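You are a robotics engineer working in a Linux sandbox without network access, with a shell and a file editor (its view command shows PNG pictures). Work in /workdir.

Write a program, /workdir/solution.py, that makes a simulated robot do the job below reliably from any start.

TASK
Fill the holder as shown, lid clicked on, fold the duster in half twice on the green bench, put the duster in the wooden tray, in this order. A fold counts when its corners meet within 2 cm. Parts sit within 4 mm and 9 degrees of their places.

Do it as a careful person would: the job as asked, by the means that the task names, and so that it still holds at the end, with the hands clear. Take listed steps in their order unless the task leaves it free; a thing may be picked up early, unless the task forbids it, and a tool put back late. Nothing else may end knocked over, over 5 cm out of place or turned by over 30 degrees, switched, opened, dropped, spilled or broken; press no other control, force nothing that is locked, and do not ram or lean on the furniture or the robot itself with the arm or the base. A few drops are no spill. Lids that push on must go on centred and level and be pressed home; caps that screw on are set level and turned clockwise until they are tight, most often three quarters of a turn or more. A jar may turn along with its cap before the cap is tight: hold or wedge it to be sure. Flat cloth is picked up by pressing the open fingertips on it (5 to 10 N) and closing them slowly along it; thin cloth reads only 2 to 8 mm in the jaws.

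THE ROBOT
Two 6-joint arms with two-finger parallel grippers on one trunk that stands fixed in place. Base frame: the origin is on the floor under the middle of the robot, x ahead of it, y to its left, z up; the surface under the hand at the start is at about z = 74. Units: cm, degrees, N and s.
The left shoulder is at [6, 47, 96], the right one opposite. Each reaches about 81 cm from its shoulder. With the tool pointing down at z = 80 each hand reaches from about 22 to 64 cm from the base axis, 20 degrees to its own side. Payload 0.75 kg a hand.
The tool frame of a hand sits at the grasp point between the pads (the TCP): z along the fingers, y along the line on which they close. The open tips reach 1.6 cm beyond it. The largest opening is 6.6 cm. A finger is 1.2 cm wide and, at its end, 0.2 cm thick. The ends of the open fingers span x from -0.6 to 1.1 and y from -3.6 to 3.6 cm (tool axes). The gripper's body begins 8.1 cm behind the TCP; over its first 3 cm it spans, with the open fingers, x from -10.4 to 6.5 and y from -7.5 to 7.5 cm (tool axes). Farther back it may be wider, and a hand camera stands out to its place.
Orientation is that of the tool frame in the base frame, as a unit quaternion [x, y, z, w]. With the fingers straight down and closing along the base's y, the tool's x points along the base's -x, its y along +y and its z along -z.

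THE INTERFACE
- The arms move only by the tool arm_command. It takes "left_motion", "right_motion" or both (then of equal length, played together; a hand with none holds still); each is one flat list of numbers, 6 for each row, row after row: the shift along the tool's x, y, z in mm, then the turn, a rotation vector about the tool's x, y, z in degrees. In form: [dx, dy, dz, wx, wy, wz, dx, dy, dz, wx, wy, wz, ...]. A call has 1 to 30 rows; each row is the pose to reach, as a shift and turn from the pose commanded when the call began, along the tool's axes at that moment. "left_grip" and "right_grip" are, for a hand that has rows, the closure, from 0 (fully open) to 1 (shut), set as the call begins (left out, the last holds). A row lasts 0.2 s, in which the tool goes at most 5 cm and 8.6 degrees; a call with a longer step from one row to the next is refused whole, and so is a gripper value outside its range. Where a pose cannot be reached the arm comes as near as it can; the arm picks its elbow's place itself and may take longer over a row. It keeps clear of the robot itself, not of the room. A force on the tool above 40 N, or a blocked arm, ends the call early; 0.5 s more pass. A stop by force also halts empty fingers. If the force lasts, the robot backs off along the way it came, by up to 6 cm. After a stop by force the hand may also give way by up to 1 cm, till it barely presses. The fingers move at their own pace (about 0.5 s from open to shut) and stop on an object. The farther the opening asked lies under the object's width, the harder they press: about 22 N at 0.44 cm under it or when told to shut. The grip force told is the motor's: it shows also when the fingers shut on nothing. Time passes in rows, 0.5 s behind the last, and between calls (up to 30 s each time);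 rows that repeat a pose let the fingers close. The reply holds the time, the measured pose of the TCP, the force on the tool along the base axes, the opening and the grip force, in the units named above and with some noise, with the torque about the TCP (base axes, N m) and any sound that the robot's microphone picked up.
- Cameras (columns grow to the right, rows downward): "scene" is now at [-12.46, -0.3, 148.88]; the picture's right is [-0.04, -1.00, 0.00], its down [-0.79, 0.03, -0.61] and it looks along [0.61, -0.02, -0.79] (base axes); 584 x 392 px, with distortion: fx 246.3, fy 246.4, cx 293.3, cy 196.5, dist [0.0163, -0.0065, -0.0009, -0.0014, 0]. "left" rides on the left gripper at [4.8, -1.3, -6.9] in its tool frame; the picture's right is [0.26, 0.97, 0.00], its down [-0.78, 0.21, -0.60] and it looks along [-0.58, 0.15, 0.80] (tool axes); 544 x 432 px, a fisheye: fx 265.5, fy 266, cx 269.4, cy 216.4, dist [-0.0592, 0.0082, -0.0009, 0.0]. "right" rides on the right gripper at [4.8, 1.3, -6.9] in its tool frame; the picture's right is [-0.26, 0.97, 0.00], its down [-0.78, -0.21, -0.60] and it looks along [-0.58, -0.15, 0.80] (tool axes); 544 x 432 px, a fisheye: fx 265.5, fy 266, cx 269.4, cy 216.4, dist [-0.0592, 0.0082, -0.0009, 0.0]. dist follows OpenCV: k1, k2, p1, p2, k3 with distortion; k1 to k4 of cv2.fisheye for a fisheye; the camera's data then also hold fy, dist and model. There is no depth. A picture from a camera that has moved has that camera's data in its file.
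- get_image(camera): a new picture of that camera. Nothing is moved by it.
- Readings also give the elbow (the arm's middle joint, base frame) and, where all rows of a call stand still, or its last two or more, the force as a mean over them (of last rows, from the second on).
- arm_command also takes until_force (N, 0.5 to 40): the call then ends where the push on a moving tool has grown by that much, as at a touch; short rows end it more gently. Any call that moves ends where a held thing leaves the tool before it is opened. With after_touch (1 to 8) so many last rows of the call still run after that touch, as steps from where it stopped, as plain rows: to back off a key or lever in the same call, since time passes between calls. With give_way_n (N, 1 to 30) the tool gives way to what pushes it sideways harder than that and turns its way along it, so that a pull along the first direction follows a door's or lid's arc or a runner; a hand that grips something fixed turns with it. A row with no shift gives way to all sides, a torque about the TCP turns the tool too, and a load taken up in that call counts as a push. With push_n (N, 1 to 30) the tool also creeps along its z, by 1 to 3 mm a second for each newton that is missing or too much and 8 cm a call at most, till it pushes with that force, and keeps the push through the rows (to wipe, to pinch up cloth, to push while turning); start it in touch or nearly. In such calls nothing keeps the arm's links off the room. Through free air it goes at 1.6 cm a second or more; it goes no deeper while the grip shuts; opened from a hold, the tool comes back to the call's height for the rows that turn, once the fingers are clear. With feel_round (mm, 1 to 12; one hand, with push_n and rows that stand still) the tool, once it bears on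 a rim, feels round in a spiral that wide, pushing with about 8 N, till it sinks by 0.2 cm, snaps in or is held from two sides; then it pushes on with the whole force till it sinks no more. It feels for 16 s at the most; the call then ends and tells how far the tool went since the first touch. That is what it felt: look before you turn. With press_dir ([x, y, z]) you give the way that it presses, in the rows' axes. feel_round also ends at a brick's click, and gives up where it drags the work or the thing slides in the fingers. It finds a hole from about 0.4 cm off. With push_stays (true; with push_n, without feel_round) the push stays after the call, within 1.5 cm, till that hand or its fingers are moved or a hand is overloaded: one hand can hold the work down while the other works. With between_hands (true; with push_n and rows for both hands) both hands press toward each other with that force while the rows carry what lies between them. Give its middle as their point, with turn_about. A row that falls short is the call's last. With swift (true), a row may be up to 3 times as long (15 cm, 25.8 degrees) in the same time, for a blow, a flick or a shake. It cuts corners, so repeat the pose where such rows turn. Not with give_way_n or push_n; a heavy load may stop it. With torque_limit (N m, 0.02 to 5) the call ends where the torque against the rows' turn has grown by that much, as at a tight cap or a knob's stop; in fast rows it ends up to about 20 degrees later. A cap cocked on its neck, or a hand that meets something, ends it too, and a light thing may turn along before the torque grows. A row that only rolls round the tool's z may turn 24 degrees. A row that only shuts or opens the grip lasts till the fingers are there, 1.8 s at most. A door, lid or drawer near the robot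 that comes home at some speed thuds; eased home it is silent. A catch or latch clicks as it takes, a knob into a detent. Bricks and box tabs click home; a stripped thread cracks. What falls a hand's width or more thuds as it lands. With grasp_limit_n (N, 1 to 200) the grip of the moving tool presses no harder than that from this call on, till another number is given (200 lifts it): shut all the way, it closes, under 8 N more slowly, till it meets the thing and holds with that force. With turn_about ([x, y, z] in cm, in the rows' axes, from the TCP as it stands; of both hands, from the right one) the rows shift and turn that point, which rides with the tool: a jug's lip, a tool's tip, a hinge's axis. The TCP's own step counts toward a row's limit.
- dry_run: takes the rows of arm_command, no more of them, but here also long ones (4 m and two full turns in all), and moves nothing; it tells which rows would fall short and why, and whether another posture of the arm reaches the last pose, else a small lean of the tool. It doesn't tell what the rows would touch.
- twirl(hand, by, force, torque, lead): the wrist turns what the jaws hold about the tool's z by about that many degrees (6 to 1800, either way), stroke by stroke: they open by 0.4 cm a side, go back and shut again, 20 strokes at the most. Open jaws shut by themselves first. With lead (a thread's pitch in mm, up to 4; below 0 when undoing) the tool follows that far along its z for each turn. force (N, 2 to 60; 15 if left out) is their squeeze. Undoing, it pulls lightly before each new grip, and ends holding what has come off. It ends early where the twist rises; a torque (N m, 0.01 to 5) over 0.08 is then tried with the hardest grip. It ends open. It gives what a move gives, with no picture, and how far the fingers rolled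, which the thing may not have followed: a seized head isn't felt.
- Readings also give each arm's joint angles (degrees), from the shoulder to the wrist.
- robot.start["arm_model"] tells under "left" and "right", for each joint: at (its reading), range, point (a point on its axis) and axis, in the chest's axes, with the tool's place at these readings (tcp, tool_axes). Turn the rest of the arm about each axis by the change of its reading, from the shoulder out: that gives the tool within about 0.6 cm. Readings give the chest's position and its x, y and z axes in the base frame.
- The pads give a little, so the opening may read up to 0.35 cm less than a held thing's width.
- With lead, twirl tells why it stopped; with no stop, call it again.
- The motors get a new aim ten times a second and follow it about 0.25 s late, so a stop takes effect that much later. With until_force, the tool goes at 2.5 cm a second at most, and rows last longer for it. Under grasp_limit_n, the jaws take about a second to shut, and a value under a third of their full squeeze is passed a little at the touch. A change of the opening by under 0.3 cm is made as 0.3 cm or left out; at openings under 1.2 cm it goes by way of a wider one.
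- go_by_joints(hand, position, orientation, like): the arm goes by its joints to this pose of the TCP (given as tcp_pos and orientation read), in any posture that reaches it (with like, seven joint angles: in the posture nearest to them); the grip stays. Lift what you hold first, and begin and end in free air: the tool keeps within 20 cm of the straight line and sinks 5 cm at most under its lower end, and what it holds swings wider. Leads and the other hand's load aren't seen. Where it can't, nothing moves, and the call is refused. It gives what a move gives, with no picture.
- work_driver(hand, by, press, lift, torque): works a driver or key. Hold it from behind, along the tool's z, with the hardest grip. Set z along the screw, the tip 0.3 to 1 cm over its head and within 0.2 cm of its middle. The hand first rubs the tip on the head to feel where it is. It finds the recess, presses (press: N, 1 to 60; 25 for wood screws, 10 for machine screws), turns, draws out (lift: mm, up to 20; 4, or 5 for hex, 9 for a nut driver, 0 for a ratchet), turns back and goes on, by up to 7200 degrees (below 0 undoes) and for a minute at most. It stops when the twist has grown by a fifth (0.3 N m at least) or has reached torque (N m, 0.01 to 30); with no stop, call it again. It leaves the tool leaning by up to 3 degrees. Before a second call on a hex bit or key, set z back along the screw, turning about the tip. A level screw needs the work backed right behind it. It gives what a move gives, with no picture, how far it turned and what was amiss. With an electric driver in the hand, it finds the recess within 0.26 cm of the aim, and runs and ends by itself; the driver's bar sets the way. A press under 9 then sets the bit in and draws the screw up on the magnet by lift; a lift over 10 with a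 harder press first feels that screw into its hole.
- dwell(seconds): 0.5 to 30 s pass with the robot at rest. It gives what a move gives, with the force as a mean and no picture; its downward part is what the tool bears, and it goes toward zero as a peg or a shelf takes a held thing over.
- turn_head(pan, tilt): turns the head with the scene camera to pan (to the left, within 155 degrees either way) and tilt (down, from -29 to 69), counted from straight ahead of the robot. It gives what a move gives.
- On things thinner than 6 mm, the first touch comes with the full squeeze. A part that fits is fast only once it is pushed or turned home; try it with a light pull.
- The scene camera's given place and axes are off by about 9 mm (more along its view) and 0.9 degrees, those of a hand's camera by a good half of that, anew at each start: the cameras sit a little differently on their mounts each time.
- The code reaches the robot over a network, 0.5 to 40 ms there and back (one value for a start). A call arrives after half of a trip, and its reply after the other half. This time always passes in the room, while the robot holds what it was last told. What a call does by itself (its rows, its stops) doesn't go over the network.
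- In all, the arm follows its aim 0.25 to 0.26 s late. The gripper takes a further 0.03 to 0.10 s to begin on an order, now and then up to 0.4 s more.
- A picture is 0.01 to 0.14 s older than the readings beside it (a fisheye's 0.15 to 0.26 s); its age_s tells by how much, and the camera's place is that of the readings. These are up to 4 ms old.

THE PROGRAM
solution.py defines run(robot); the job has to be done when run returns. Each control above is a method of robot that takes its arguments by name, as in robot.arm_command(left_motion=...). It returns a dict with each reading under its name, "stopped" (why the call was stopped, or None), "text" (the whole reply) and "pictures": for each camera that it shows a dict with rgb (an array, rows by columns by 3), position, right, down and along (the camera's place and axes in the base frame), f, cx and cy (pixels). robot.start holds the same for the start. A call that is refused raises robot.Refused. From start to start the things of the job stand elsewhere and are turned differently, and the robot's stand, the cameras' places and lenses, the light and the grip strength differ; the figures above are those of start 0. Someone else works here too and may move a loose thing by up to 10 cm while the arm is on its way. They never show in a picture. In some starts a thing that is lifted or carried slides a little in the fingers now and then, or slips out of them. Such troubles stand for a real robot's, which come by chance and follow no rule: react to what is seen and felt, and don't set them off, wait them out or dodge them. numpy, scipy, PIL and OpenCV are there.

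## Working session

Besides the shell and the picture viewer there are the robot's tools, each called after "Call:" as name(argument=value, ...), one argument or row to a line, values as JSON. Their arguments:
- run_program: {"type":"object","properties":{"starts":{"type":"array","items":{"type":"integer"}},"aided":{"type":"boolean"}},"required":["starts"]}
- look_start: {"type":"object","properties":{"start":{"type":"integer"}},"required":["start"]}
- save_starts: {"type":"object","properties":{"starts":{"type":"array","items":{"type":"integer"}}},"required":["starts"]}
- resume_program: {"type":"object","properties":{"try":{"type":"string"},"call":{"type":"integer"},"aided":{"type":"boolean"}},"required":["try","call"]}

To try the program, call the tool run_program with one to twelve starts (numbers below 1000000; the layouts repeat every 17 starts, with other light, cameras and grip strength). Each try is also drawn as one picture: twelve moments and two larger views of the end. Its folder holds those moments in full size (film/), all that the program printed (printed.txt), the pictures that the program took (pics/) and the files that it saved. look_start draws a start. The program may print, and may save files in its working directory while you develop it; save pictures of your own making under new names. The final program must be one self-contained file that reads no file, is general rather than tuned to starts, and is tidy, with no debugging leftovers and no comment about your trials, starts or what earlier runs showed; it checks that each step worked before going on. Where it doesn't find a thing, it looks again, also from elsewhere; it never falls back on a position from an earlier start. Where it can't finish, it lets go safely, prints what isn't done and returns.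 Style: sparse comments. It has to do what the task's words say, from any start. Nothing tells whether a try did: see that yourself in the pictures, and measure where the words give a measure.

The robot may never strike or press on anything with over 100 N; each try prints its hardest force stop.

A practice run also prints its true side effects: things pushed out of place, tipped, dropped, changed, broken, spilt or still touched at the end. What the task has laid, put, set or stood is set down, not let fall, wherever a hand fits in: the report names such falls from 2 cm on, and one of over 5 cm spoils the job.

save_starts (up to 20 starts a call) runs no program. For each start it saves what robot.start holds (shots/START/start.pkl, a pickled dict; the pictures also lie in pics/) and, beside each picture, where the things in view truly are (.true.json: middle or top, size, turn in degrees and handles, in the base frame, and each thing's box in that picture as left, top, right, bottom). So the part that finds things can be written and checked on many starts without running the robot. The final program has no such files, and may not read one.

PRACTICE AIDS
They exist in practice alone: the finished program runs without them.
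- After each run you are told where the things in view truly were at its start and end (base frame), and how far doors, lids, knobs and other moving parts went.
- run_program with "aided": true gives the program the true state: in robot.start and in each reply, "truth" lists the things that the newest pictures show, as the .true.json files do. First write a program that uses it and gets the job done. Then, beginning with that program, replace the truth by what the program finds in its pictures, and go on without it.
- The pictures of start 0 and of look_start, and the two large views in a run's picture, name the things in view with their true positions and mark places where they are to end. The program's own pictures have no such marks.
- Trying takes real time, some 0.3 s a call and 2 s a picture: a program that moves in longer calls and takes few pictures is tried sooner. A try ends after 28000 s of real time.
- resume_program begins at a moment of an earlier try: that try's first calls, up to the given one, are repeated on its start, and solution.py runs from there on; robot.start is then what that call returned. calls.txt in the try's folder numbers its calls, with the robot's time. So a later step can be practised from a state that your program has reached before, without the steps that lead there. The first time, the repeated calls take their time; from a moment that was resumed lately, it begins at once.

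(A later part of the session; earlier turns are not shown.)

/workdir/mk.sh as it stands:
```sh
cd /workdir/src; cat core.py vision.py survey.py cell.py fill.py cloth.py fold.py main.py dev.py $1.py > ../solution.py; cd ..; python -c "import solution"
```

View /workdir/pics/a.png

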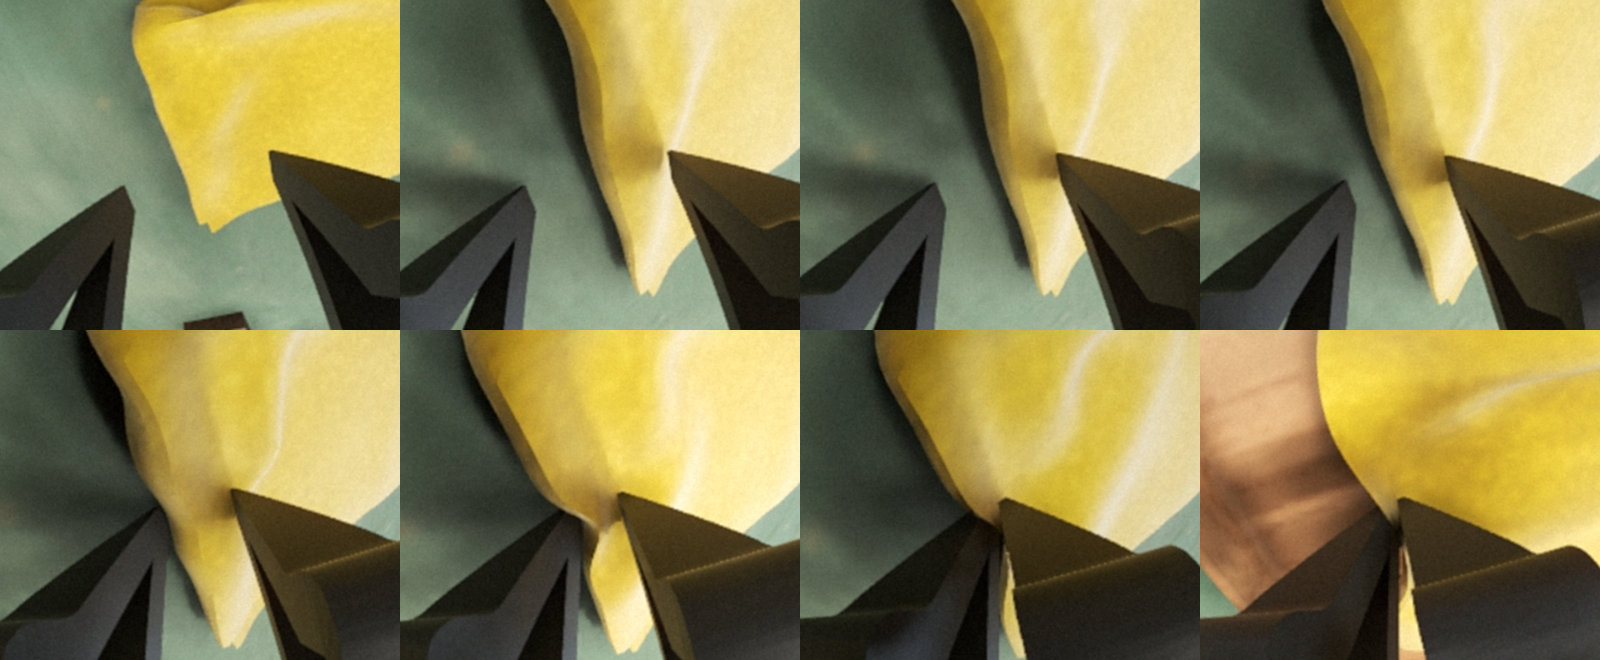

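```bash
cd /workdir; cat src/fold.py
```

```text
SIDE = 34.3
PINCH = 4.5
INSET = 2.35
SKEW = 0.7
LOOKOUT = Pose(-10.5 * UP)
SLANTS = (0, -6, 5, 10, -10, 18, -18, 25, -25, 32, -32, 38, -38, 44, -44)
NEAREST = 21.5
SCOOP, BITE, LOW = 4.5, 2.2, 0.15
TILT = 28
HIGH = 7
V = dict(bite=2.2, scoop=4.5, low=0.15, tilt=28, back=0, ease=0, far=3.6, lean=15, past=0.9, ls=0.15, rs=0.22, heel=0.45, hb=0.07, tol=0.16, wide=5.5, t1=30)


def crease_between(left, right):
    """The frame of a fold line: midway between the spots, its y toward the left hand's."""
    return standing(*(left + right)[:2] / 2, heading(left - right) - 90)


def pinch_spots(edges, first=3.0, second=3.0):
    a, b = (edge.mean(0) for edge in edges)
    return np.array([a + first * unit(b - a), b + second * unit(a - b)])


def extents(corners):
    """The outline's length ahead and across."""
    sides = np.linalg.norm(corners - np.roll(corners, 1, 0), axis=1)
    return sides[::2].mean(), sides[1::2].mean()


class Folder:
    """Folds by pinching the fold line at both ends, lifting till the halves hang together and laying them down."""

    def __init__(self, cell):
        self.cell, self.rig = cell, cell.rig
        self.left, self.right = self.arms = cell.rig.arms
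        self.hand, self.fist = hand_points(PINCH), hand_points(0.5)
        self.brink = self.view = self.outline = None
        self.overreaches = self.misses = 0

    # ------------------------------------------------------------ planning

    def is_free(self, frame, xs, ys):
        """Whether this rectangle lies on the bench, clear of what stands there."""
        spots = frame(lattice(xs, ys, [0.0], 1.0))
        bench = sample(self.view.likeness("green yellow straw"), self.view.project(spots))
        near = spots[:, 0] < spots[:, 0].min() + 4
        return (bench[near] > 0.3).mean() > 0.97 and self.cell.clearance([Pose(1.5 * UP)], spots) > 0.8

    def workable(self, arm, tools, frames, *without):
        """Those of the tool poses, given in the frames, that the arm can keep through all of them."""
        body = self.hand[self.hand[:, 2] < -6]
        for tool in tools:
            poses = [frames[0] @ tool @ LOOKOUT] + [frame @ tool for frame in frames]
            hands = [self.hand] * 2 + [self.fist] * (len(poses) - 3) + [self.hand]
            if min(pose(body)[:, 2].min() for pose in poses) > BENCH + 1.3 and arm.spans(poses) and arm.keeps_to(poses) and \
                    all(self.cell.clearance([pose], hand, *without) > 1.3 for pose, hand in zip(poses, hands)):
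                yield tool

    def has_gap(self):
        """Whether the duster can hang between the robot and the bench."""
        return self.brink - 1.5 > NEAREST

    def stations(self, crease, landing):
        """The frames that the fold line passes from the bench up and round, and those on its way down."""
        drop = SIDE / 2 - 2
        # The hem is drawn over the bench's edge, or else swept along the bench, so that all layers lie flat.
        x, z = (self.brink - 2.5, drop - 5) if self.has_gap() else (NEAREST, drop + 0.8)
        start, end = np.array([x - landing.p[0], 0, z]), np.array([drop - 2, 0, 4.0])
        down = [landing @ Pose(start + (end - start) * (t, 0, t ** 1.8)) for t in np.linspace(0, 1, 5)]
        over = down[0].at_height(BENCH + drop + 2.8)
        top = crease.shifted(4 * unit((over.p - crease.p) * (1, 1, 0))).at_height(over.p[2])
        return [crease, crease.shifted(6 * UP)] + [top.toward(over, share) for share in np.linspace(0, 1, 5)], down

    def plan_hands(self, spots, frames, layered=False):
        """Tool poses at two spots that keep the hands within reach and clear of each other through the frames."""
        axes = [[downward(side * yaw, lean) for lean in SLANTS for side in (1, -1)] for yaw in (-90, 90)]
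        if layered:
            axes[0] = [downward(-90, lean) for lean in (V['lean'], 20, 25)]
        options = [self.workable(arm, [fingertips(spot, R) for R in choices], frames)
                   for arm, spot, choices in zip(self.arms, frames[0].inverse()(spots), axes)]
        firsts = [next(choices, None) for choices in options]
        if not all(firsts):
            return None
        options = [[first, *itertools.islice(choices, 8)] for first, choices in zip(firsts, options)]
        for ranks in sorted(itertools.product(*(range(len(choices)) for choices in options)), key=lambda r: (layered * r[0], sum(r))):
            pair = [choices[rank] for choices, rank in zip(options, ranks)]
            clouds = [[(tool @ back)(self.hand) for tool in pair] for back in (Pose(), LOOKOUT)]
            if all(cKDTree(a).query(b, distance_upper_bound=3.0)[0].min() > 1.9 for a, b in clouds):
                return {arm: frames[0] @ tool for arm, tool in zip(self.arms, pair)}

    def plan_fold(self, spots, landing, layered=False):
        return self.plan_hands(spots, sum(self.stations(crease_between(*spots), landing), []), layered)

    def plan_second(self, near, far):
        """The landing and the hands for a strip with these long edges."""
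        spots, quarter = pinch_spots([near, far], 1.2, V['far']), SIDE / 4
        if self.plan_hands(spots, [crease_between(*spots)], True):
            for landing in (standing(x, y) for x in max(29.8, self.brink + 1.9) + np.arange(0, 6, 1.5) for y in (-8, -10.5, -5, -13, -2)):
                if self.is_free(landing, (-1, 2 * quarter + 1), (-quarter - 1, quarter + 1)):
                    hands = self.plan_fold(spots, landing, True)
                    if hands and self.plan_tow(landing @ Pose((quarter + 0.3) * AHEAD), quarter, [TILT]):
                        return landing, hands

    def landings(self):
        """Places for the first fold that leave the second one within reach."""
        half = SIDE / 2
        places = sorted(itertools.product(np.arange(28.6, 38, 0.75), np.arange(-11.5, 2, 0.75)), key=lambda p: np.hypot(p[0] - 30.9, p[1] + 5.5))
        for spare, landing in itertools.product((1.0, 0.5, 0.0), [standing(*place) for place in places]):
            # The strip never lands quite where it is meant to.
            slips = spare * np.array([[1, 1, 0], [-0.5, 0, 0]])
            if self.is_free(landing, (-1.5 - spare, half + 1), np.array([-1, 1]) * (half - 0.5 + spare)) and \
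                    all(self.plan_second(*(landing([[dx, half, 0], [dx, -half, 0]]) + slip for dx in (0.5, half))) for slip in slips):
                yield landing

    def shifts(self, corners):
        """The moves by which the duster could be drawn over the bench, the shortest first."""
        if not self.overreaches:
            yield 0 * AHEAD
        for shift in (turn([0, 0, way]) @ AHEAD * far for far in (3, 6, 9, 12) for way in (180, 155, 205, 135, 225, 90, -90, 0)):
            moved = corners + shift
            border = np.linspace(moved, np.roll(moved, 1, 0), 20).reshape(-1, 3)
            if self.cell.clearance([Pose(3 * UP)], border) > 0.5 and self.is_free(standing(*moved[:2].mean(0)[:2]), (1, 3), (-5, 5)):
                yield shift

    def plan_first(self, corners):
        """How far the duster must be drawn in first, the landing and the hands."""
        landings = list(itertools.islice(self.landings(), 2))
        for shift, landing in itertools.product(self.shifts(corners), landings):
            hands = self.plan_fold(pinch_spots([corners[[0, 3]], corners[[1, 2]]]) + shift, landing)
            if hands:
                return shift, landing, hands
        raise Trouble("the duster lies where the hands can't fold it")

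    def tow_paths(self, packet, spot):
        """Ways into the tray for a packet that is drawn by this spot and follows like a trailer."""
        tray, t = self.cell.tray, np.linspace(0, 1, 25)[:, None]
        axle = Pose(-0.16 * (SIDE / 2) ** 2 / spot[0] * AHEAD)
        start = packet @ axle
        goals = [tray.pose @ standing(0, 0, yaw, 0) @ standing(V['past'], -1.0, 5, 0) @ axle for yaw in range(0, 360, 90)]
        course = tray.pose.p - packet.p if np.linalg.norm(tray.pose.p - packet.p) > 12 else start.R[:, 0]
        for goal in sorted(goals, key=lambda goal: -goal.R[:, 0] @ course)[:2]:
            bend = min(8.0, 0.3 * np.linalg.norm(goal.p - start.p))
            knots = np.array([start.p, start.p + bend * start.R[:, 0], goal.p - bend * goal.R[:, 0], goal.p])
            curve = np.hstack([(1 - t) ** 3, 3 * t * (1 - t) ** 2, 3 * t * t * (1 - t), t ** 3]) @ knots
            ways = np.hstack([(1 - t) ** 2, 2 * t * (1 - t), t * t]) @ np.diff(knots, axis=0)
            frames = [standing(*p[:2], heading(way)) @ axle.inverse() @ Pose(spot) for p, way in zip(curve, ways)]
            outside = np.minimum.accumulate([tray.depth_outside(tray.pose.inverse()(frame.p + 1.5 * UP)) for frame in frames])
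            rises = np.minimum(np.interp(outside, [1, 8], [HIGH, 1.2]), np.interp(np.linalg.norm(curve - goal.p, axis=1), [0, 7], [1.5, HIGH]))
            yield [frame.shifted(rise * UP) for frame, rise in zip(frames, rises)]

    def plan_tow(self, packet, front, tilts=None):
        """The tool's poses to look from, to grip the last fold line at and to draw the packet into the tray."""
        tray, spot = self.cell.tray, np.array([front - V['bite'], -0.3, 0])
        for tilt, path, lean in itertools.product(tilts or (V['tilt'], TILT, 20), self.tow_paths(packet, spot), (0, 10, 18, 25, 31, 36)):
            tipped = packet @ Pose(spot, turn([0, tilt, 0]))
            wide = tipped.shifted(V['low'] * UP + V['scoop'] / 2 * tipped.R[:, 0] * (1, 1, -1))
            # The hand leans to reach the packet and rights itself on the way.
            righted = [frame @ Pose(R=turn([min(1, i / 8) * min(0, 14 - lean), 0, 0])) for i, frame in enumerate(path)]
            frames = [packet @ Pose(spot), wide.shifted(3 * UP), wide, tipped] + righted
            for tool in self.workable(self.right, [fingertips(0, downward(90, lean))], frames, tray):
                poses = [frame @ tool for frame in frames]
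                points = tray.pose.inverse()(np.concatenate([pose(hand_points(2.4)) for pose in poses]))
                if (np.abs(np.abs(points[points[:, 2] < tray.height + 0.6, :2]).max(1) - tray.half[0] + 0.35) > 1.0).all():
                    return poses[0] @ LOOKOUT, poses[3], poses[4:]

    # ------------------------------------------------------------ seeing

    def survey(self, pan=0):
        self.rig.call("turn_head", pan=pan, tilt=52)
        self.view = self.cell.look()
        self.brink = self.brink or bench_edge(self.view)
        self.cell.review_tray(self.view)
        self.outline = Outline(self.view, self.cell.clutter())
        SNAP(self, "outline area %.0f ext %.1f %.1f" % (self.outline.area, *extents(self.outline.corners)), ())
        return self.outline

    def check_unmoved(self):
        if not Outline(self.cell.look(), self.cell.clutter()).lies_within(self.outline):
            raise Setback("the duster no longer lies where it lay")

    def find_rim(self, view, edge, inward, depth, length):
        """The frame on an edge midway between the borders on both sides, which lie length apart at that depth."""
        outline, across = Outline(view, self.cell.clutter(), self.outline, brink=self.brink), np.cross(UP, inward)
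        ends = [outline.crossing(edge.mean(0) + depth * inward, way) for way in (across, -across)]
        middles = [end - way * length / 2 for end, way in zip(ends, (across, -across)) if end is not None]
        excess = (middles[0] - middles[1]) @ across if len(middles) == 2 else 0
        if abs(excess) > 1.5:
            middles, excess = [min(middles, key=lambda middle: abs((middle - edge.mean(0)) @ across))], 0
        rim = outline.crossing(np.mean(middles, 0), -inward, 2.5) if middles else None
        if rim is None or np.linalg.norm(rim - edge.mean(0)) > 3.5:
            raise Setback("the duster's edge is not where it should be")
        # The known length tells how far the camera really is from the bench.
        rim = view.pose.p + (rim - view.pose.p) * length / (length + excess)
        print("  rim", rim, "ends", len(middles), excess)
        return standing(*rim[:2], heading(inward), rim[2])

    def aim_at_layers(self, view, rim, tool, reach):
        """The tool with its heel on the lower layer, which juts out, and its toe on the upper one."""
        lower, upper = layer_edges(view, rim, (-PINCH / 2, PINCH / 2), reach)
        print("  band", lower, upper - lower)
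        for less in (0, 3, 6, 9, 12):
            R = turn(less * rim.R[:, 1]) @ tool.R
            depths = np.maximum(upper - V['heel'] - V['hb'], lower + 0.3)
            R = turn([0, 0, np.clip(np.degrees((depths[0] - depths[1]) / PINCH), -4, 4)]) @ R
            aim = Pose(rim(depths.mean() * AHEAD) - R @ HEEL, R)
            # The robot keeps off its own body by what its motors read.
            if off_trunk(self.left.forward(self.left.joint_path([aim])[0])(self.hand)) > 1.0:
                print("  less", less) if less else None
                return aim
        raise Setback("the duster lies too near to the robot")

    def is_lifted(self, rim):
        """Whether the left hand's camera sees the bare bench under that part of the edge."""
        view = self.cell.look(self.left)
        tones = sample(view.tones, view.project(rim(lattice((0.4, 0.9), (-0.6, 0.6), [0.1], 0.15))))
        print("  lifted", (tones @ YELLOWNESS > 0.15).mean(), np.median(tones, 0))
        return (tones @ YELLOWNESS > 0.15).mean() < 0.7

    # ------------------------------------------------------------ handling

    def bear(self, arm, tool, force):
        """Sets both fingertips on the cloth evenly and presses with the shoulder and elbow, which keeps them level."""
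        rig = self.rig
        rig.go(arm, tool.shifted(1.2 * UP), within=0.2)
        if arm.pose.gap(tool)[0] > 2.5:
            raise Setback(f"the {arm.side} hand can't get to the duster")
        goal, trim, extra = tool.shifted(0.2 * UP), np.zeros(6), 1.0
        for attempt in range(7):
            q = arm.joint_path([goal])[0]
            pose, axes, points = arm.chain(q)
            lever = -np.cross(axes, pose.p - points)[:, 2]
            slack = DEAD_BAND * np.clip(lever / 8, -1, 1)
            lifted = arm.joint_path([goal.shifted(0.3 * UP)], q)[0] - slack
            load = extra * (lever * force / STIFFNESS + slack)
            rig.aim(arm, [lifted + trim] * (2 if attempt else 0) + [q + share * load + trim for share in (0.5, 0.8, 1, 1, 1)])
            tilt = np.degrees(np.arcsin(arm.pose.R[2, 1]))
            if 0.6 * force < arm.force[2] < 1.6 * force and abs(tilt) < 0.22:
                break
            goal = goal.at_height(arm.pose.p[2])
            extra += 0.2 * (int(arm.force[2] < 0.6 * force) - int(arm.force[2] > 1.6 * force))
            gain = np.cross(axes, tool.R[:, 1])[:, 2] * (0, 0, 0, 1, 1, 0)
            trim -= 0.8 * tilt * gain / (gain @ gain)
        print('   bear', attempt, arm.pose.p - tool.p, 'tilt', tilt, 'F', arm.force)

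    def bear_on_layers(self, tool, force):
        """Bears on both layers with the left hand, its heel just short of the upper one's edge."""
        arm = self.left
        for attempt in range(4):
            self.bear(arm, tool, force)
            heel = standing(*arm.pose(HEEL)[:2], heading(-arm.pose.R[:, 0]), arm.pose(HEEL)[2] - 0.1)
            lower, upper = np.array(layer_edges(self.cell.look(arm), heel @ Pose(-AHEAD), (-2, 2), 2.0)) - 1
            miss = upper.mean() - V['heel']
            print("  heel", lower, upper, heel.p[2] - BENCH)
            if attempt == 3 or abs(miss) < V['tol'] + 0.03 * attempt or abs(miss) > 0.8 or lower.max() - miss > -0.3:
                return tool
            tool = tool.shifted(miss * heel.R[:, 0])

    def hover(self, tools):
        """Brings the hands over the duster, the right one from its own side."""
        self.rig.grip(self.arms, PINCH)
        self.cell.travel(self.left, tools[self.left], floor=84)
        self.cell.travel(self.right, tools[self.right].shifted(-10 * LEFT), floor=84)
        self.rig.go(self.right, tools[self.right])

    def withdraw(self):
        if all(arm.pose.p[2] < BENCH + 9 for arm in self.arms):
            with suppress(NoWay):
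                self.rig.together({arm: [arm.pose.shifted(2 * UP), arm.pose.shifted(2 * UP) @ Pose(-6 * UP)] for arm in self.arms})
        for arm in self.arms:
            for shift in (8 * UP, 5 * UP + 3 * unit(arm.shoulder - arm.pose.p)):
                if arm.pose.p[2] < BENCH + 9:
                    with suppress(NoWay):
                        self.rig.go(arm, arm.pose.shifted(shift), step=1.5)
        with suppress(NoWay):
            self.rig.together({arm: [arm.pose.shifted(2 * UP + 7 * unit(arm.shoulder * LEFT))] for arm in self.arms})
        self.cell.park(*self.arms)

    def draw(self, corners, shift):
        """Slides the duster by pressing both hands on it behind its near edge."""
        inward, across = unit(corners[3] - corners[0]), unit(corners[0] - corners[1])
        shift = shift + unit(shift)
        for depth in (5, 7, 9, 11):
            spots = corners[:2].mean(0) + depth * inward + np.outer((10, -10), across)
            frame = crease_between(*spots)
            hands = self.plan_hands(spots, [frame, frame.shifted(shift), frame.shifted(shift + 10 * UP), frame.shifted(8 * UP)])
            if hands:
                self.hover({arm: tool.shifted(8 * UP) for arm, tool in hands.items()})
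                self.rig.together({arm: [tool.shifted(1.5 * UP)] for arm, tool in hands.items()})
                self.check_unmoved()
                for arm, tool in hands.items():
                    self.bear(arm, tool, 5.0)
                self.rig.together({arm: [arm.pose.shifted(shift * share - 0.4 * UP) for share in (0.1, 1)] for arm in self.arms},
                                  step=0.7, pressing=True)
                return
        raise Trouble("the duster can't be drawn within reach")

    def trailing(self, arm, frame, tool, tilt):
        """The tool in that frame, its fingers trailing by as much of tilt as the arm allows."""
        for angle in np.linspace(tilt, 0, 11):
            pose = frame @ Pose(R=turn([0, angle, 0])) @ tool
            if not angle or arm.spans([pose]) and arm.posture(pose) is not None and self.cell.clearance([pose], self.hand) > 1.3:
                return pose

    def carry(self, hands, frames, tilts=None):
        tilts = np.zeros((len(frames), 2)) if tilts is None else tilts
        goals = {arm: [self.trailing(arm, frame, hands[arm], tilt) for frame, tilt in zip(frames, column)]
                 for arm, column in zip(self.arms, np.transpose(tilts))}
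        reply = self.rig.together(goals)
        return not reply["stopped"] and all(arm.pose.gap(goals[arm][-1])[0] < 2 and arm.width > 0.08 for arm in self.arms)

    def open(self, layered):
        self.rig.call("arm_command", left_motion=[0.0] * 6, right_motion=[0.0] * 6,
                      left_grip=1 - (V['wide'] if layered else PINCH) / OPEN, right_grip=1 - PINCH / OPEN)

    def pinch(self, edges, hands, layered):
        """Pinches the fold line at both ends and lifts it a little; gives its frame and the tools in that frame."""
        rig = self.rig
        self.hover({arm: tool @ LOOKOUT for arm, tool in hands.items()})
        inward = unit(edges[1].mean(0) - edges[0].mean(0))
        views = [self.cell.look(arm) for arm in self.arms]
        rims = [self.find_rim(*row) for row in zip(views, edges, (inward, -inward), (2.0, 6.5) if layered else (2.5, 2.5), (SIDE + SKEW * layered, SIDE))]
        tools = {arm: fingertips(rim(INSET * AHEAD), hands[arm].R) for arm, rim in zip(self.arms, rims)}
        if layered:
            rims[0] = rims[0] @ Pose(V['ls'] * LEFT)
            tools[self.left] = self.aim_at_layers(views[0], rims[0], hands[self.left], 4.0)
            tools[self.right] = fingertips(rims[1]((V['far'], -V['rs'], 0)), hands[self.right].R)
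            self.open(layered)
            rig.go(self.left, tools[self.left].shifted(8 * UP))
        rig.together({arm: [tool @ Pose(-2.5 * UP)] for arm, tool in tools.items()})
        self.check_unmoved()
        if layered:
            tools[self.left] = self.aim_at_layers(self.cell.look(self.left), rims[0], hands[self.left], 3.0)
        force = 7.0 + 1.5 * min(self.misses, 2)
        if layered:
            tools[self.left] = self.bear_on_layers(tools[self.left], force)
        else:
            self.bear(self.left, tools[self.left], force)
        self.bear(self.right, tools[self.right], force)
        rig.grip(self.arms, 0, grasp_limit_n=30)
        SNAP(self, "pinched", ("left", "right") if layered else ())
        crease = crease_between(*(tool(FINGERTIP) for tool in tools.values()))
        hands = {arm: crease.inverse() @ tool for arm, tool in tools.items()}
        if all(arm.width > 0.08 for arm in self.arms):
            # The fingers shut fully only once they no longer press the cloth on the bench.
            rig.together({arm: [arm.pose.shifted(0.25 * UP)] * 3 for arm in self.arms})
            print("  eased", self.left.width, self.right.width, self.left.force[2], self.right.force[2], *(arm.pose.p[2] - tools[arm].p[2] for arm in self.arms))
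            self.carry(hands, [crease.shifted(3 * UP)])
            if all(0.08 < arm.width < 0.95 for arm in self.arms) and (not layered or self.is_lifted(rims[0])):
                return crease, hands
            rig.together({arm: [tool.shifted(-0.3 * UP)] for arm, tool in tools.items()}, step=0.8, pressing=True)
        print("  AGAIN", self.left.width, self.right.width)
        # Opening the fingers on the bench spreads the ridge out again.
        self.open(layered)
        self.misses += 1
        raise Setback("the duster is not in both hands")

    def fold(self, edges, landing, hands, layered):
        crease, hands = self.pinch(edges, hands, layered)
        up, down = self.stations(crease, landing)
        tilts = np.outer([0.3, 0.7, 1, 1, 1], (V['t1'], V['t1']))
        if layered:
            # Trailing fingers bend the layers less, so that the upper ones don't run long.
            tilts = np.outer([0.3, 0.7, 1, 1, 1], (25, 15)) if self.has_gap() else np.linspace((45, 45), (25, 15), len(down))
        try:
            held = self.carry(hands, up[1:])
            SNAP(self, "hanging", ())
            # The pauses let the hem stop swinging.
            for frame, tilt in zip(down, tilts):
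                held &= self.carry(hands, [frame], [tilt])
        finally:
            if max(arm.pose.p[2] for arm in self.arms) > BENCH + 9:
                self.carry(hands, down[-1:])
            self.rig.grip(self.arms, 3.3)
        self.carry(hands, [down[-1] @ Pose((1, 0, 4))])
        if not held:
            raise Setback("the duster has slipped from a hand")

    def fold_first(self, corners):
        shift, landing, hands = self.plan_first(corners)
        print("plan", shift, landing.p, DESC(hands))
        if shift.any():
            self.draw(corners, shift)
        else:
            self.fold([corners[[0, 3]], corners[[1, 2]]], landing, hands, False)

    def fold_second(self, corners):
        for shift in self.shifts(corners):
            plan = self.plan_second(corners[:2] + shift, corners[2:] + shift)
            if plan:
                print("plan", shift, plan[0].p, DESC(plan[1]))
                return self.draw(corners, shift) if shift.any() else self.fold([corners[:2], corners[2:]], *plan, True)
        raise Trouble("the folded duster lies where the hands can't fold it again")

    def scoop(self, tool):
        """Slides one finger in under the fold while the other comes straight down, so that no layer is dragged."""
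        rig, arm = self.rig, self.right
        across = tool.R[:, 1] * (1, 1, -1) * -np.sign(tool.R[2, 1])
        back = -unit(across * (1, 1, 0))
        grips = {width: tool.shifted(V['low'] * UP + width / 2 * across + V['back'] * back * max(0, 1 - (width - 1.4) / 1.6)) for width in np.linspace(V['scoop'], 1.4, 5)}
        rig.go(arm, grips[V['scoop']].shifted(3 * UP))
        self.check_unmoved()
        rig.go(arm, grips.pop(V['scoop']), step=1.0, within=0.15)
        for width, grip in grips.items():
            SNAP(self, "gri%.1f" % arm.width, ("right",)) if V.get('steps') else None
            rig.go(arm, grip, right_grip=1 - width / OPEN)
        SNAP(self, "gri%.1f" % arm.width, ("right",)) if V.get('steps') else None
        rig.grip(arm, 0, grasp_limit_n=30)
        if V['ease']:
            rig.go(arm, *[arm.pose.shifted(V['ease'] * UP)] * 3)

    def tow(self, packet):
        """Grips the packet by its last fold line, which is ahead in its frame, and draws it into the tray."""
        cell, rig, arm = self.cell, self.rig, self.right
        plan = self.plan_tow(packet, SIDE / 4)
        if not plan:
            raise Trouble("the folded duster lies where the hand can't draw it into the tray")
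        rig.grip(arm, V['scoop'])
        cell.travel(arm, plan[0], floor=82)
        rim = Outline(cell.look(arm), cell.clutter(), self.outline, packet.p[2] + 1.0).crossing(packet.at_height(BENCH)(4.5 * AHEAD), packet.R[:, 0])
        if rim is None:
            raise Setback("the duster's fold line is not to be seen")
        lookout, grip, path = self.plan_tow(packet, packet.inverse()(rim)[0]) or plan
        print("tow", packet.p, packet.inverse()(rim)[0], DESC({arm: lookout}), np.degrees(np.arcsin(grip.R[2, 1])))
        cell.travel(arm, lookout, floor=82)
        self.scoop(grip)
        SNAP(self, "gripped", ("right",))
        try:
            if arm.width < 0.08 or rig.go(arm, *path, step=2.0)["stopped"]:
                raise Setback("the folded duster is not in the hand")
            SNAP(self, "towed", ("right",))
        finally:
            rig.grip(arm, 2.4)

    # ------------------------------------------------------------ the steps

    def count_folds(self, outline):
        """How often the duster is folded, going by its outline."""
        shares = np.array(extents(outline.corners)) / SIDE
        for folds, shape in enumerate(((1, 1), (0.5, 1), (0.5, 0.5))):
            if np.abs(shares / shape - 1).max() < 0.2 and outline.area > 0.8 * np.prod(shares * SIDE):
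                return folds
        raise Trouble("the duster lies rumpled")

    def fold_twice(self):
        self.survey()
        for _ in range(10):
            folds = self.count_folds(self.outline)
            if folds == 2:
                return
            try:
                self.fold_second(self.outline.box()) if folds else self.fold_first(self.outline.corners)
                self.overreaches = self.misses = 0
            except NoWay as setback:
                print("  SETBACK", setback)
                self.overreaches += 1
            except Setback as setback:
                print("  SETBACK", setback)
            self.withdraw()
            self.survey()
        raise Trouble("the duster can't be picked up")

    def stow(self):
        tray, yaw = self.cell.tray, 0.0
        for _ in range(4):
            corners = self.outline.corners
            inside = np.abs(tray.pose.inverse()(corners)[:, :2]).max()
            print("inside", inside, turn([0, 0, -yaw])[:2] @ (corners.mean(0) - tray.pose.p), wrap(heading(corners[3] + corners[2] - corners[0] - corners[1]) - heading(tray.pose.R[:, 0]), 90))
            if inside < tray.half[0] - 0.3:
                return
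            sides = corners[[3, 2]] - corners[[0, 1]]
            yaw += wrap(heading(sides.sum(0) + np.cross(corners[0] + corners[3] - corners[1] - corners[2], UP)) - yaw, 90)
            try:
                self.tow(standing(*corners.mean(0)[:2], yaw))
                yaw = heading(self.right.pose.R[:, 1] * -1)
            except Setback as setback:
                print("  SETBACK", setback)
            self.withdraw()
            self.survey(-25)
        raise Trouble("the duster does not lie inside the tray")
```

```bash
cd /workdir; cat src/main.py; cat mf.sh; cat fin.py; cat src/dev.py; wc -l src/*.py
```

```text
# ---------------------------------------------------------------- the job

# Where a hand looks from: x, y and z from the landmark, yaw and lean.
RIGHT_AT_TRAY = [(-4, 0, 26, 0, -10), (-4, 10, 22, -40, 0), (-4, -10, 22, 40, 0), (0, 4, 20, -90, 0), (-16, 0, 16, 0, 15), (-4, 18, 16, -80, 20)]
RIGHT_AT_HOLDER = [(-8, -24, 16, 80, 25), (-16, -20, 18, 50, 25)]
LEFT_AT_HOLDER = OVERVIEW + [(-2, -4, 17, 80, 0), (-4, 4, 17, -60, 0)]
LEFT_AT_TRAY = [(-8, 30, 18, -80, 25)]


def prepare(cell):
    rig = cell.rig
    cell.take_stock()
    cell.calibrate(rig.right, (cell.tray, RIGHT_AT_TRAY), (cell.holder, RIGHT_AT_HOLDER))
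    cell.park(rig.right)
    return cell.calibrate(rig.left, (cell.holder, LEFT_AT_HOLDER), (cell.tray, LEFT_AT_TRAY))[:len(LEFT_AT_HOLDER)]


def work(cell, steps):
    """Does the job and strikes each step off the list."""
    Filler(cell).fill(prepare(cell))
    steps.pop(0)
    cell.park(cell.rig.left)
    folder = Folder(cell)
    folder.fold_twice()
    steps.pop(0)
    folder.stow()
    steps.pop(0)


def give_up(cell):
    """Lowers what a hand still holds till it touches, lets go and draws the hands back."""
    rig = cell.rig
    for arm in rig.arms:
        with suppress(Trouble):
            if arm.squeeze > 5 and arm.width > 0.08:
                rig.go(arm, arm.pose.at_height(BENCH + TIP), step=0.5, until_force=6)
            rig.grip(arm, OPEN)
            cell.park(arm)


def run(robot):
    cell = Cell(robot)
    steps = ["filling the holder", "folding the duster", "putting the duster in the tray"]
    try:
        work(cell, steps)
    except (Trouble, ValueError) as trouble:
        print(f"Not done: {', '.join(steps)} ({trouble}).")
        give_up(cell)
cd /workdir; (cat src/t_fast.py; [ -n "$2" ] && cat src/$2.py; echo "VARIANTS = $1") > src/t_.py; sh mk.sh t_
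import re, sys
src = ''.join(open('/workdir/src/%s.py' % n).read() for n in 'core vision survey cell fill cloth fold main'.split())
out = []
for l in src.split('\n'):
    s = l.strip()
    if s.startswith(('print(', 'SNAP(')) and 'Not done' not in s:
        if out[-1].strip().startswith('except') and 'SETBACK", setback)' in s: out[-1] = out[-1].replace(' as setback', ''); out.append(l[:len(l) - len(l.lstrip())] + 'pass')
        continue
    out.append(l)
src = '\n'.join(out)
m = re.search(r'^V = (dict\(.*\))\n', src, re.M)
if m:
    V = eval(m.group(1)); src = src.replace(m.group(0), '')
    src = re.sub(r"V\['(\w+)'\]", lambda k: repr(V[k.group(1)]), src)
open('/workdir/solution.py', 'w').write(src)
assert not re.search(r'SNAP|DEV\(|DESC|robot\.n\b|V\.get', src)
compile(src, 'solution.py', 'exec')
print(len(src.split('\n')), 'lines')


# ---- development only
import pickle, time
STATE = ''
np.set_printoptions(precision=2, suppress=True, linewidth=200)


class Spy:
    def __init__(self, robot):
        self._r = robot; self.start = robot.start; self.Refused = robot.Refused
        self.state = None; self.log = []; self.truth = {}; self.n = 0; self.note(robot.start)

    def note(self, r):
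        for t in r.get("truth") or []:
            self.truth[t["name"] + ("_top" if "top" in t else "")] = t

    def __getattr__(self, name):
        def f(**kw):
            r = getattr(self._r, name)(**kw); self.n += 1
            self.note(r)
            self.log.append((name, kw, {k: v for k, v in r.items() if k != "text"}))
            extra = {k: v for k, v in r.items() if v is not None and not k.startswith(("stops so far", "stopped in", "left_", "right_", "chest", "head", "left j", "right j")) and k not in ("t", "text", "truth", "pictures", "taken")}
            if extra: print("   #%d" % self.n, str(extra).replace("the force on the tool changed by as much as was asked", "touch").split("; the commanded")[0].replace("{'stopped': ", ""), extra.get("heard", ""))
            return r
        return f

    def save(self):
        pickle.dump(dict(start=self.start, log=self.log, state=self.state), open("log.pkl", "wb"))


import builtins
def print(*a, **k):
    with open("debug.txt", "a") as f: builtins.print(*[round(float(x), 2) if isinstance(x, (float, np.floating)) else x for x in a], file=f)
    if a and str(a[0]).startswith(("TROUBLE", "Not done", "Done")): builtins.print(*a)


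NAMES = {'tin': 'polish tin', 'lid': 'red lid', 'bottle': 'lemon oil bottle', 'brush': 'round wax brush', 'pale stick': 'pale filler stick', 'dark stick': 'dark filler stick'}


def DEV(f, part):
    T = f.cell.robot.truth
    if NAMES[part.name] not in T or "green bench_top" not in T: return "#%d" % f.cell.robot.n
    t = T[NAMES[part.name]]; b = T["green bench_top"]["top"]
    x, y, _ = Holder.sockets.get(part.name, Holder.sockets["tin"])
    return "#%d true %s tilt %s" % (f.cell.robot.n, np.array(t["centre"]) - [b[0] - 10 + x, b[1] + 34 + y, 74 + part.height / 2], t.get("tilt"))


def dump_state(cell, name="state.pkl"):
    P = lambda p: None if p is None else (p.p, p.R)
    r = cell.rig.call("dwell", seconds=0.5)
    pickle.dump(dict(start=cell.robot.state["start"] if cell.robot.state else cell.robot.start, t=r["t"], key=r["left_tcp_pos"] + r["right_tcp_pos"], n=cell.robot.n, x=cell.survey.x,
                     arms=[(a.offsets, P(a.eye), a.lag) for a in cell.rig.arms],
                     bodies=[P(b.pose) for b in (cell.holder, cell.tray, cell.leaflet, *cell.parts)]), open(name, "wb"))
    print("state", name, cell.robot.n)


def load_state(spy, S=None):
    import glob
    now = spy.start
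    if S is None and STATE: S = pickle.load(open("/workdir/states/%s.pkl" % STATE, "rb"))
    if S is None:
        all = [pickle.load(open(f, "rb")) for f in glob.glob("/workdir/states/*.pkl")]
        S = min(all, key=lambda S: abs(S["t"] - now["t"]) + np.abs(np.array(S["key"]) - (now["left_tcp_pos"] + now["right_tcp_pos"])).sum())
    spy.start = S["start"]; spy.state = S
    cell = Cell(spy)
    cell.survey = Survey(cell.rig.arms); cell.survey.x = S["x"]
    for a, (o, e, lag) in zip(cell.rig.arms, S["arms"]):
        a.offsets, a.eye, a.lag = o, Pose(*e), lag
        a.read(now)
    for b, p in zip((cell.holder, cell.tray, cell.leaflet, *cell.parts), S["bodies"]):
        b.pose = p and Pose(*p)
    spy.start = now
    return cell


def SNAP(f, tag, cams):
    spy = f.cell.robot
    if "duster" not in spy.truth: return print(spy.n, tag, 'w', f.left.width, f.right.width)
    if not tag.startswith("outline"):
        for c in cams or ("scene",): spy.get_image(camera=c)
    d = spy.truth["duster"]; C = np.array(d["own_corners"]); D = np.linalg.norm(C[:, None] - C, axis=2); Q = C - C[3]
    S = lambda v: ' '.join('%.1f' % a for a in v).replace('-0.0', '0').replace('0.0', '0')
    w = ('w', f.left.width, f.right.width) if tag[:3] in 'pin han gri' else ()
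    if D.max() > 20:
        return print(spy.n, tag, 'c3', S(C[3][:2]), 'c0', S(Q[0, :2]), 'c1-2', S((C[1] - C[2])[:2]), 'c2', S(Q[2, :2]), *w)
    if tag != 'hanging': Q = Q @ turn([0, 0, 0 if C[3, 1] > -8 and tag[0] != '(' else heading(C.mean(0) - d['centre']) - 135])
    print(spy.n, tag, 'c3', S(C[3][:2]), 'x', S(Q[:3, 0]), 'y', S(Q[:3, 1]), *(('z', S(Q[:3, 2])) if np.abs(Q[:, 2]).max() > 0.45 else ()), 'ALL %.1f' % D.max(), *w)


def DESC(hands):
    return [(round(heading(-t.R[:, 0])), round(np.degrees(np.arcsin(-t.R[2, 0])))) for t in hands.values()]
   272 src/cell.py
   236 src/cell_126.py
    99 src/cloth.py
    90 src/cloth_118.py
    99 src/cloth_129.py
    53 src/cloth_old.py
   300 src/core.py
    92 src/dev.py
    25 src/e1.py
    16 src/e10.py
    33 src/e11.py
    29 src/e12.py
    51 src/e13.py
    55 src/e14.py
    21 src/e14_.py
    68 src/e15.py
    34 src/e15_.py
    75 src/e16.py
    13 src/e16_.py
     5 src/e17.py
    43 src/e18.py
    45 src/e19.py
    23 src/e2.py
    16 src/e20.py
    29 src/e21.py
    16 src/e22.py
     5 src/e23.py
     5 src/e24.py
    31 src/e25.py
    24 src/e26.py
     4 src/e27.py
     3 src/e28.py
    13 src/e29.py
    24 src/e3.py
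    14 src/e30.py
    24 src/e4.py
    43 src/e5.py
    39 src/e6.py
     9 src/e7.py
     7 src/e8.py
    16 src/e9.py
   346 src/fill.py
   288 src/fill_119.py
   322 src/fill_126.py
   345 src/fill_129.py
   481 src/fold.py
   314 src/fold_049.py
   319 src/fold_067.py
   408 src/fold_083.py
   422 src/fold_092.py
   412 src/fold_103.py
   430 src/fold_118.py
   451 src/fold_121.py
   462 src/fold_129.py
   470 src/fold_140.py
   470 src/fold_145.py
   471 src/fold_150.py
   223 src/fold_old.py
   238 src/g.py
    50 src/main.py
   101 src/survey.py
    22 src/t_.py
    20 src/t_all.py
    50 src/t_b1.py
    42 src/t_b2.py
    78 src/t_c.py
    21 src/t_cal.py
    40 src/t_cloth1.py
    33 src/t_drop.py
    24 src/t_fast.py
    16 src/t_fill.py
    17 src/t_fold.py
    17 src/t_hand.py
    24 src/t_model.py
    22 src/t_mot.py
    20 src/t_res.py
    19 src/t_tow.py
    62 src/tow_t.py
     7 src/v1.py
     7 src/v2.py
     5 src/v3.py
   555 src/vision.py
   524 src/vision_126.py
    12 src/x.py
     4 src/x1.py
    15 src/x10.py
    10 src/x11.py
    15 src/x12.py
    23 src/x13.py
    20 src/x14.py
    26 src/x15.py
    28 src/x16.py
    23 src/x2.py
    28 src/x3.py
    33 src/x4.py
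     3 src/x5.py
     3 src/x6.py
    22 src/x7.py
    27 src/x8.py
    16 src/x9.py
    29 src/x_.py
    21 src/y1.py
    43 src/y2.py
    36 src/y3.py
    24 src/y4.py
     8 src/y5.py
    28 src/y6.py
 11244 total
```

```bash
cd /workdir; cat src/t_fast.py; cat t92.py; cat t96.py; cat t99.py; sh mf.sh "[((0,2,12,13,34,47),dict(stow=1,bite=2.9,scoop=5.0,ease=0.25)),((3,4,8,14,36,42),dict(stow=1,bite=3.2,scoop=5.2,ease=0.25))]"
```

```text
def run(robot):
    import glob
    spy = Spy(robot); t0 = time.time()
    try:
        key = lambda s: np.r_[s["left_tcp_pos"], s["right_tcp_pos"], s["pictures"]["scene"]["position"], s["pictures"]["scene"]["f"]]
        all = {int(f.split('/')[-1][:-4]): pickle.load(open(f, "rb")) for f in glob.glob("/workdir/cal/*.pkl")}
        n = min(all, key=lambda n: np.abs(key(all[n]["start"]) - key(robot.start)).sum())
        S = all[n]; S["bodies"][3:] = [None] * 6
        cell = load_state(spy, S)
        for arm in cell.rig.arms: arm.lag = np.zeros(6)
        for starts, v in VARIANTS:
            if n in starts: V.update(v); print("V", v)
        cell.park(*cell.rig.arms)
        f = Folder(cell)
        f.fold_twice()
        if V.get('stow', 1): f.stow()
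    except Trouble as e:
        print("TROUBLE", e)
    finally:
        print('time', time.time() - t0)
        robot.turn_head(pan=150, tilt=-20)
        spy.save()
import sys,glob,re,numpy as np
num=lambda l:[float(x) for x in re.findall(r'-?\d+\.?\d*',l)]
for a in sys.argv[1:]:
  for d in sorted(glob.glob('/workdir/runs/%s_*'%a),key=lambda d:int(d.split('start')[1])):
    T=open(d+'/debug.txt').read().split('\n')
    L=[l for l in T if 'ALL' in l and 'hanging' not in l]; tow=[l for l in T if l.startswith('tow')]; ins=[l for l in T if l.startswith('inside')]
    if len(L)<4 or not tow: continue
    o=[]
    for l in L[:4]:
        r=num(l.split(' x ')[1]); o.append(((r[4]+r[5]-r[3])/2,(r[3]+r[4]-r[5])/2,(r[1]+r[2]-r[0])/2,(r[1]-r[2]),r[0], float(l.split('ALL')[1].split()[0])))
    o=np.array(o)
    print(d[-11:].replace('_start','_').lstrip('s/').ljust(7),'t %4.1f'%o[0,0],'dt',' '.join('%4.1f'%v for v in np.diff(o[:,0])),'| dx12',' '.join('%4.1f'%v for v in o[:,3]),'| all %.1f %.1f'%(o[0,5],o[-1,5]),tow[0].split('] ')[1],ins[0].split('[')[1].split(']')[0],'|',ins[-1][7:], L[1].split(' w ')[1].split()[1])
import sys,glob,re,numpy as np
num=lambda l:[float(x) for x in re.findall(r'-?\d+\.?\d*',l)]
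out=[]
for a in sys.argv[1:]:
  for d in sorted(glob.glob('/workdir/runs/%s_*'%a),key=lambda d:int(d.split('start')[1])):
    T=open(d+'/debug.txt').read().split('\n')
    v=re.sub(r"[{}' ]|stow': 0,",'',T[0][2:]) if T[0].startswith('V') else ''
    g=lambda l:num(l.split('c3')[1].replace('c0','').replace('c1-2','').replace('c2',''))
    f1=[l for l in T if 'outline' in l and 'c1-2' in l and abs(num(l.split('c0')[1])[0])<8]
    pin=[l for l in T if 'pinched' in l and 'c1-2' in l and abs(num(l.split('c0')[1])[0])<8]
    res=[l for l in T if 'outline' in l and 'ALL' in l]; heel=[l for l in T if ' heel' in l]
    bad=' '.join([l.strip()[:50] for l in T if 'SETBACK' in l or 'TROUBLE' in l or 'AGAIN' in l][:2])
    if not(f1 and pin and res): out.append((v,d.split('start')[1]+' '+bad)); continue
    f,p=g(f1[-1]),g(pin[0]); r=num(res[0].split(' x ')[1]); e=num(res[-1].split(' x ')[1])
    C=lambda v:np.array([[v[0]+v[2],v[1]+v[3]],[v[0]+v[6]+v[4],v[1]+v[7]+v[5]],[v[0]+v[6],v[1]+v[7]],[v[0],v[1]]])
    D=C(p)-C(f); t=(r[4]+r[5]-r[3])/2; u=(r[3]+r[4]-r[5])/2
    gl,gu=D[2,1]-D[3,1],D[1,1]-D[0,1]; F=[num(l)[-1] for l in T[:T.index(pin[0])] if 'bear' in l][-2:]
    out.append((v,'%-3s F %4.1f %4.1f h %.2f near L %.1f U %.1f far L %.1f U %.1f | rot L %4.1f U %4.1f sh %4.1f %4.1f w %.2f %.2f | t %4.1f u %4.1f = %.1f %s %s'%(d.split('start')[1],*F,np.mean(num(heel[-1])[2:4]) if heel else 0,gl,gu,gl+.83*(D[3,0]+D[2,0]),gu+.83*(D[0,0]+D[1,0]),D[3,0]-D[2,0],D[0,0]-D[1,0],D[3,1]+D[2,1],D[0,1]+D[1,1],p[8],p[9],t,u,r[-1],e[-1] if len(res)>1 else '',bad)))
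for v in dict.fromkeys(o[0] for o in out):
    print(v); print('\n'.join(l for k,l in out if k==v))
import glob,re,numpy as np
num=lambda l:[float(x) for x in re.findall(r'-?\d+\.?\d*',l)]
n1=n2=n3=0
for d in sorted(glob.glob('/workdir/runs/1[1-5]*_*')):
    try: T=open(d+'/debug.txt').read().split('\n')
    except: continue
    for i,l in enumerate(T):
        if ('hanging' in l or 'towed' in l) and 'c3' in l:
            nx=[m for m in T[i+1:i+12] if 'outline' in m and 'c3' in m]
            if not nx: continue
            a,b=num(l.split('c3')[1]),num(nx[0].split('c3')[1])
            if 'towed' in l:
                n3+=1
                if np.hypot(a[0]-b[0],a[1]-b[1])>1.5: print(d,'tow',a[:2],b[:2])
            else:
                if 'ALL' in l: n2+=1
                else: n1+=1
                if abs(a[1]-b[1])>2.5: print(d,T[0][:50],'fold2' if 'ALL' in l else 'fold1',a[:2],b[:2],l.split(' w ')[-1])
print(n1,n2,n3)
```

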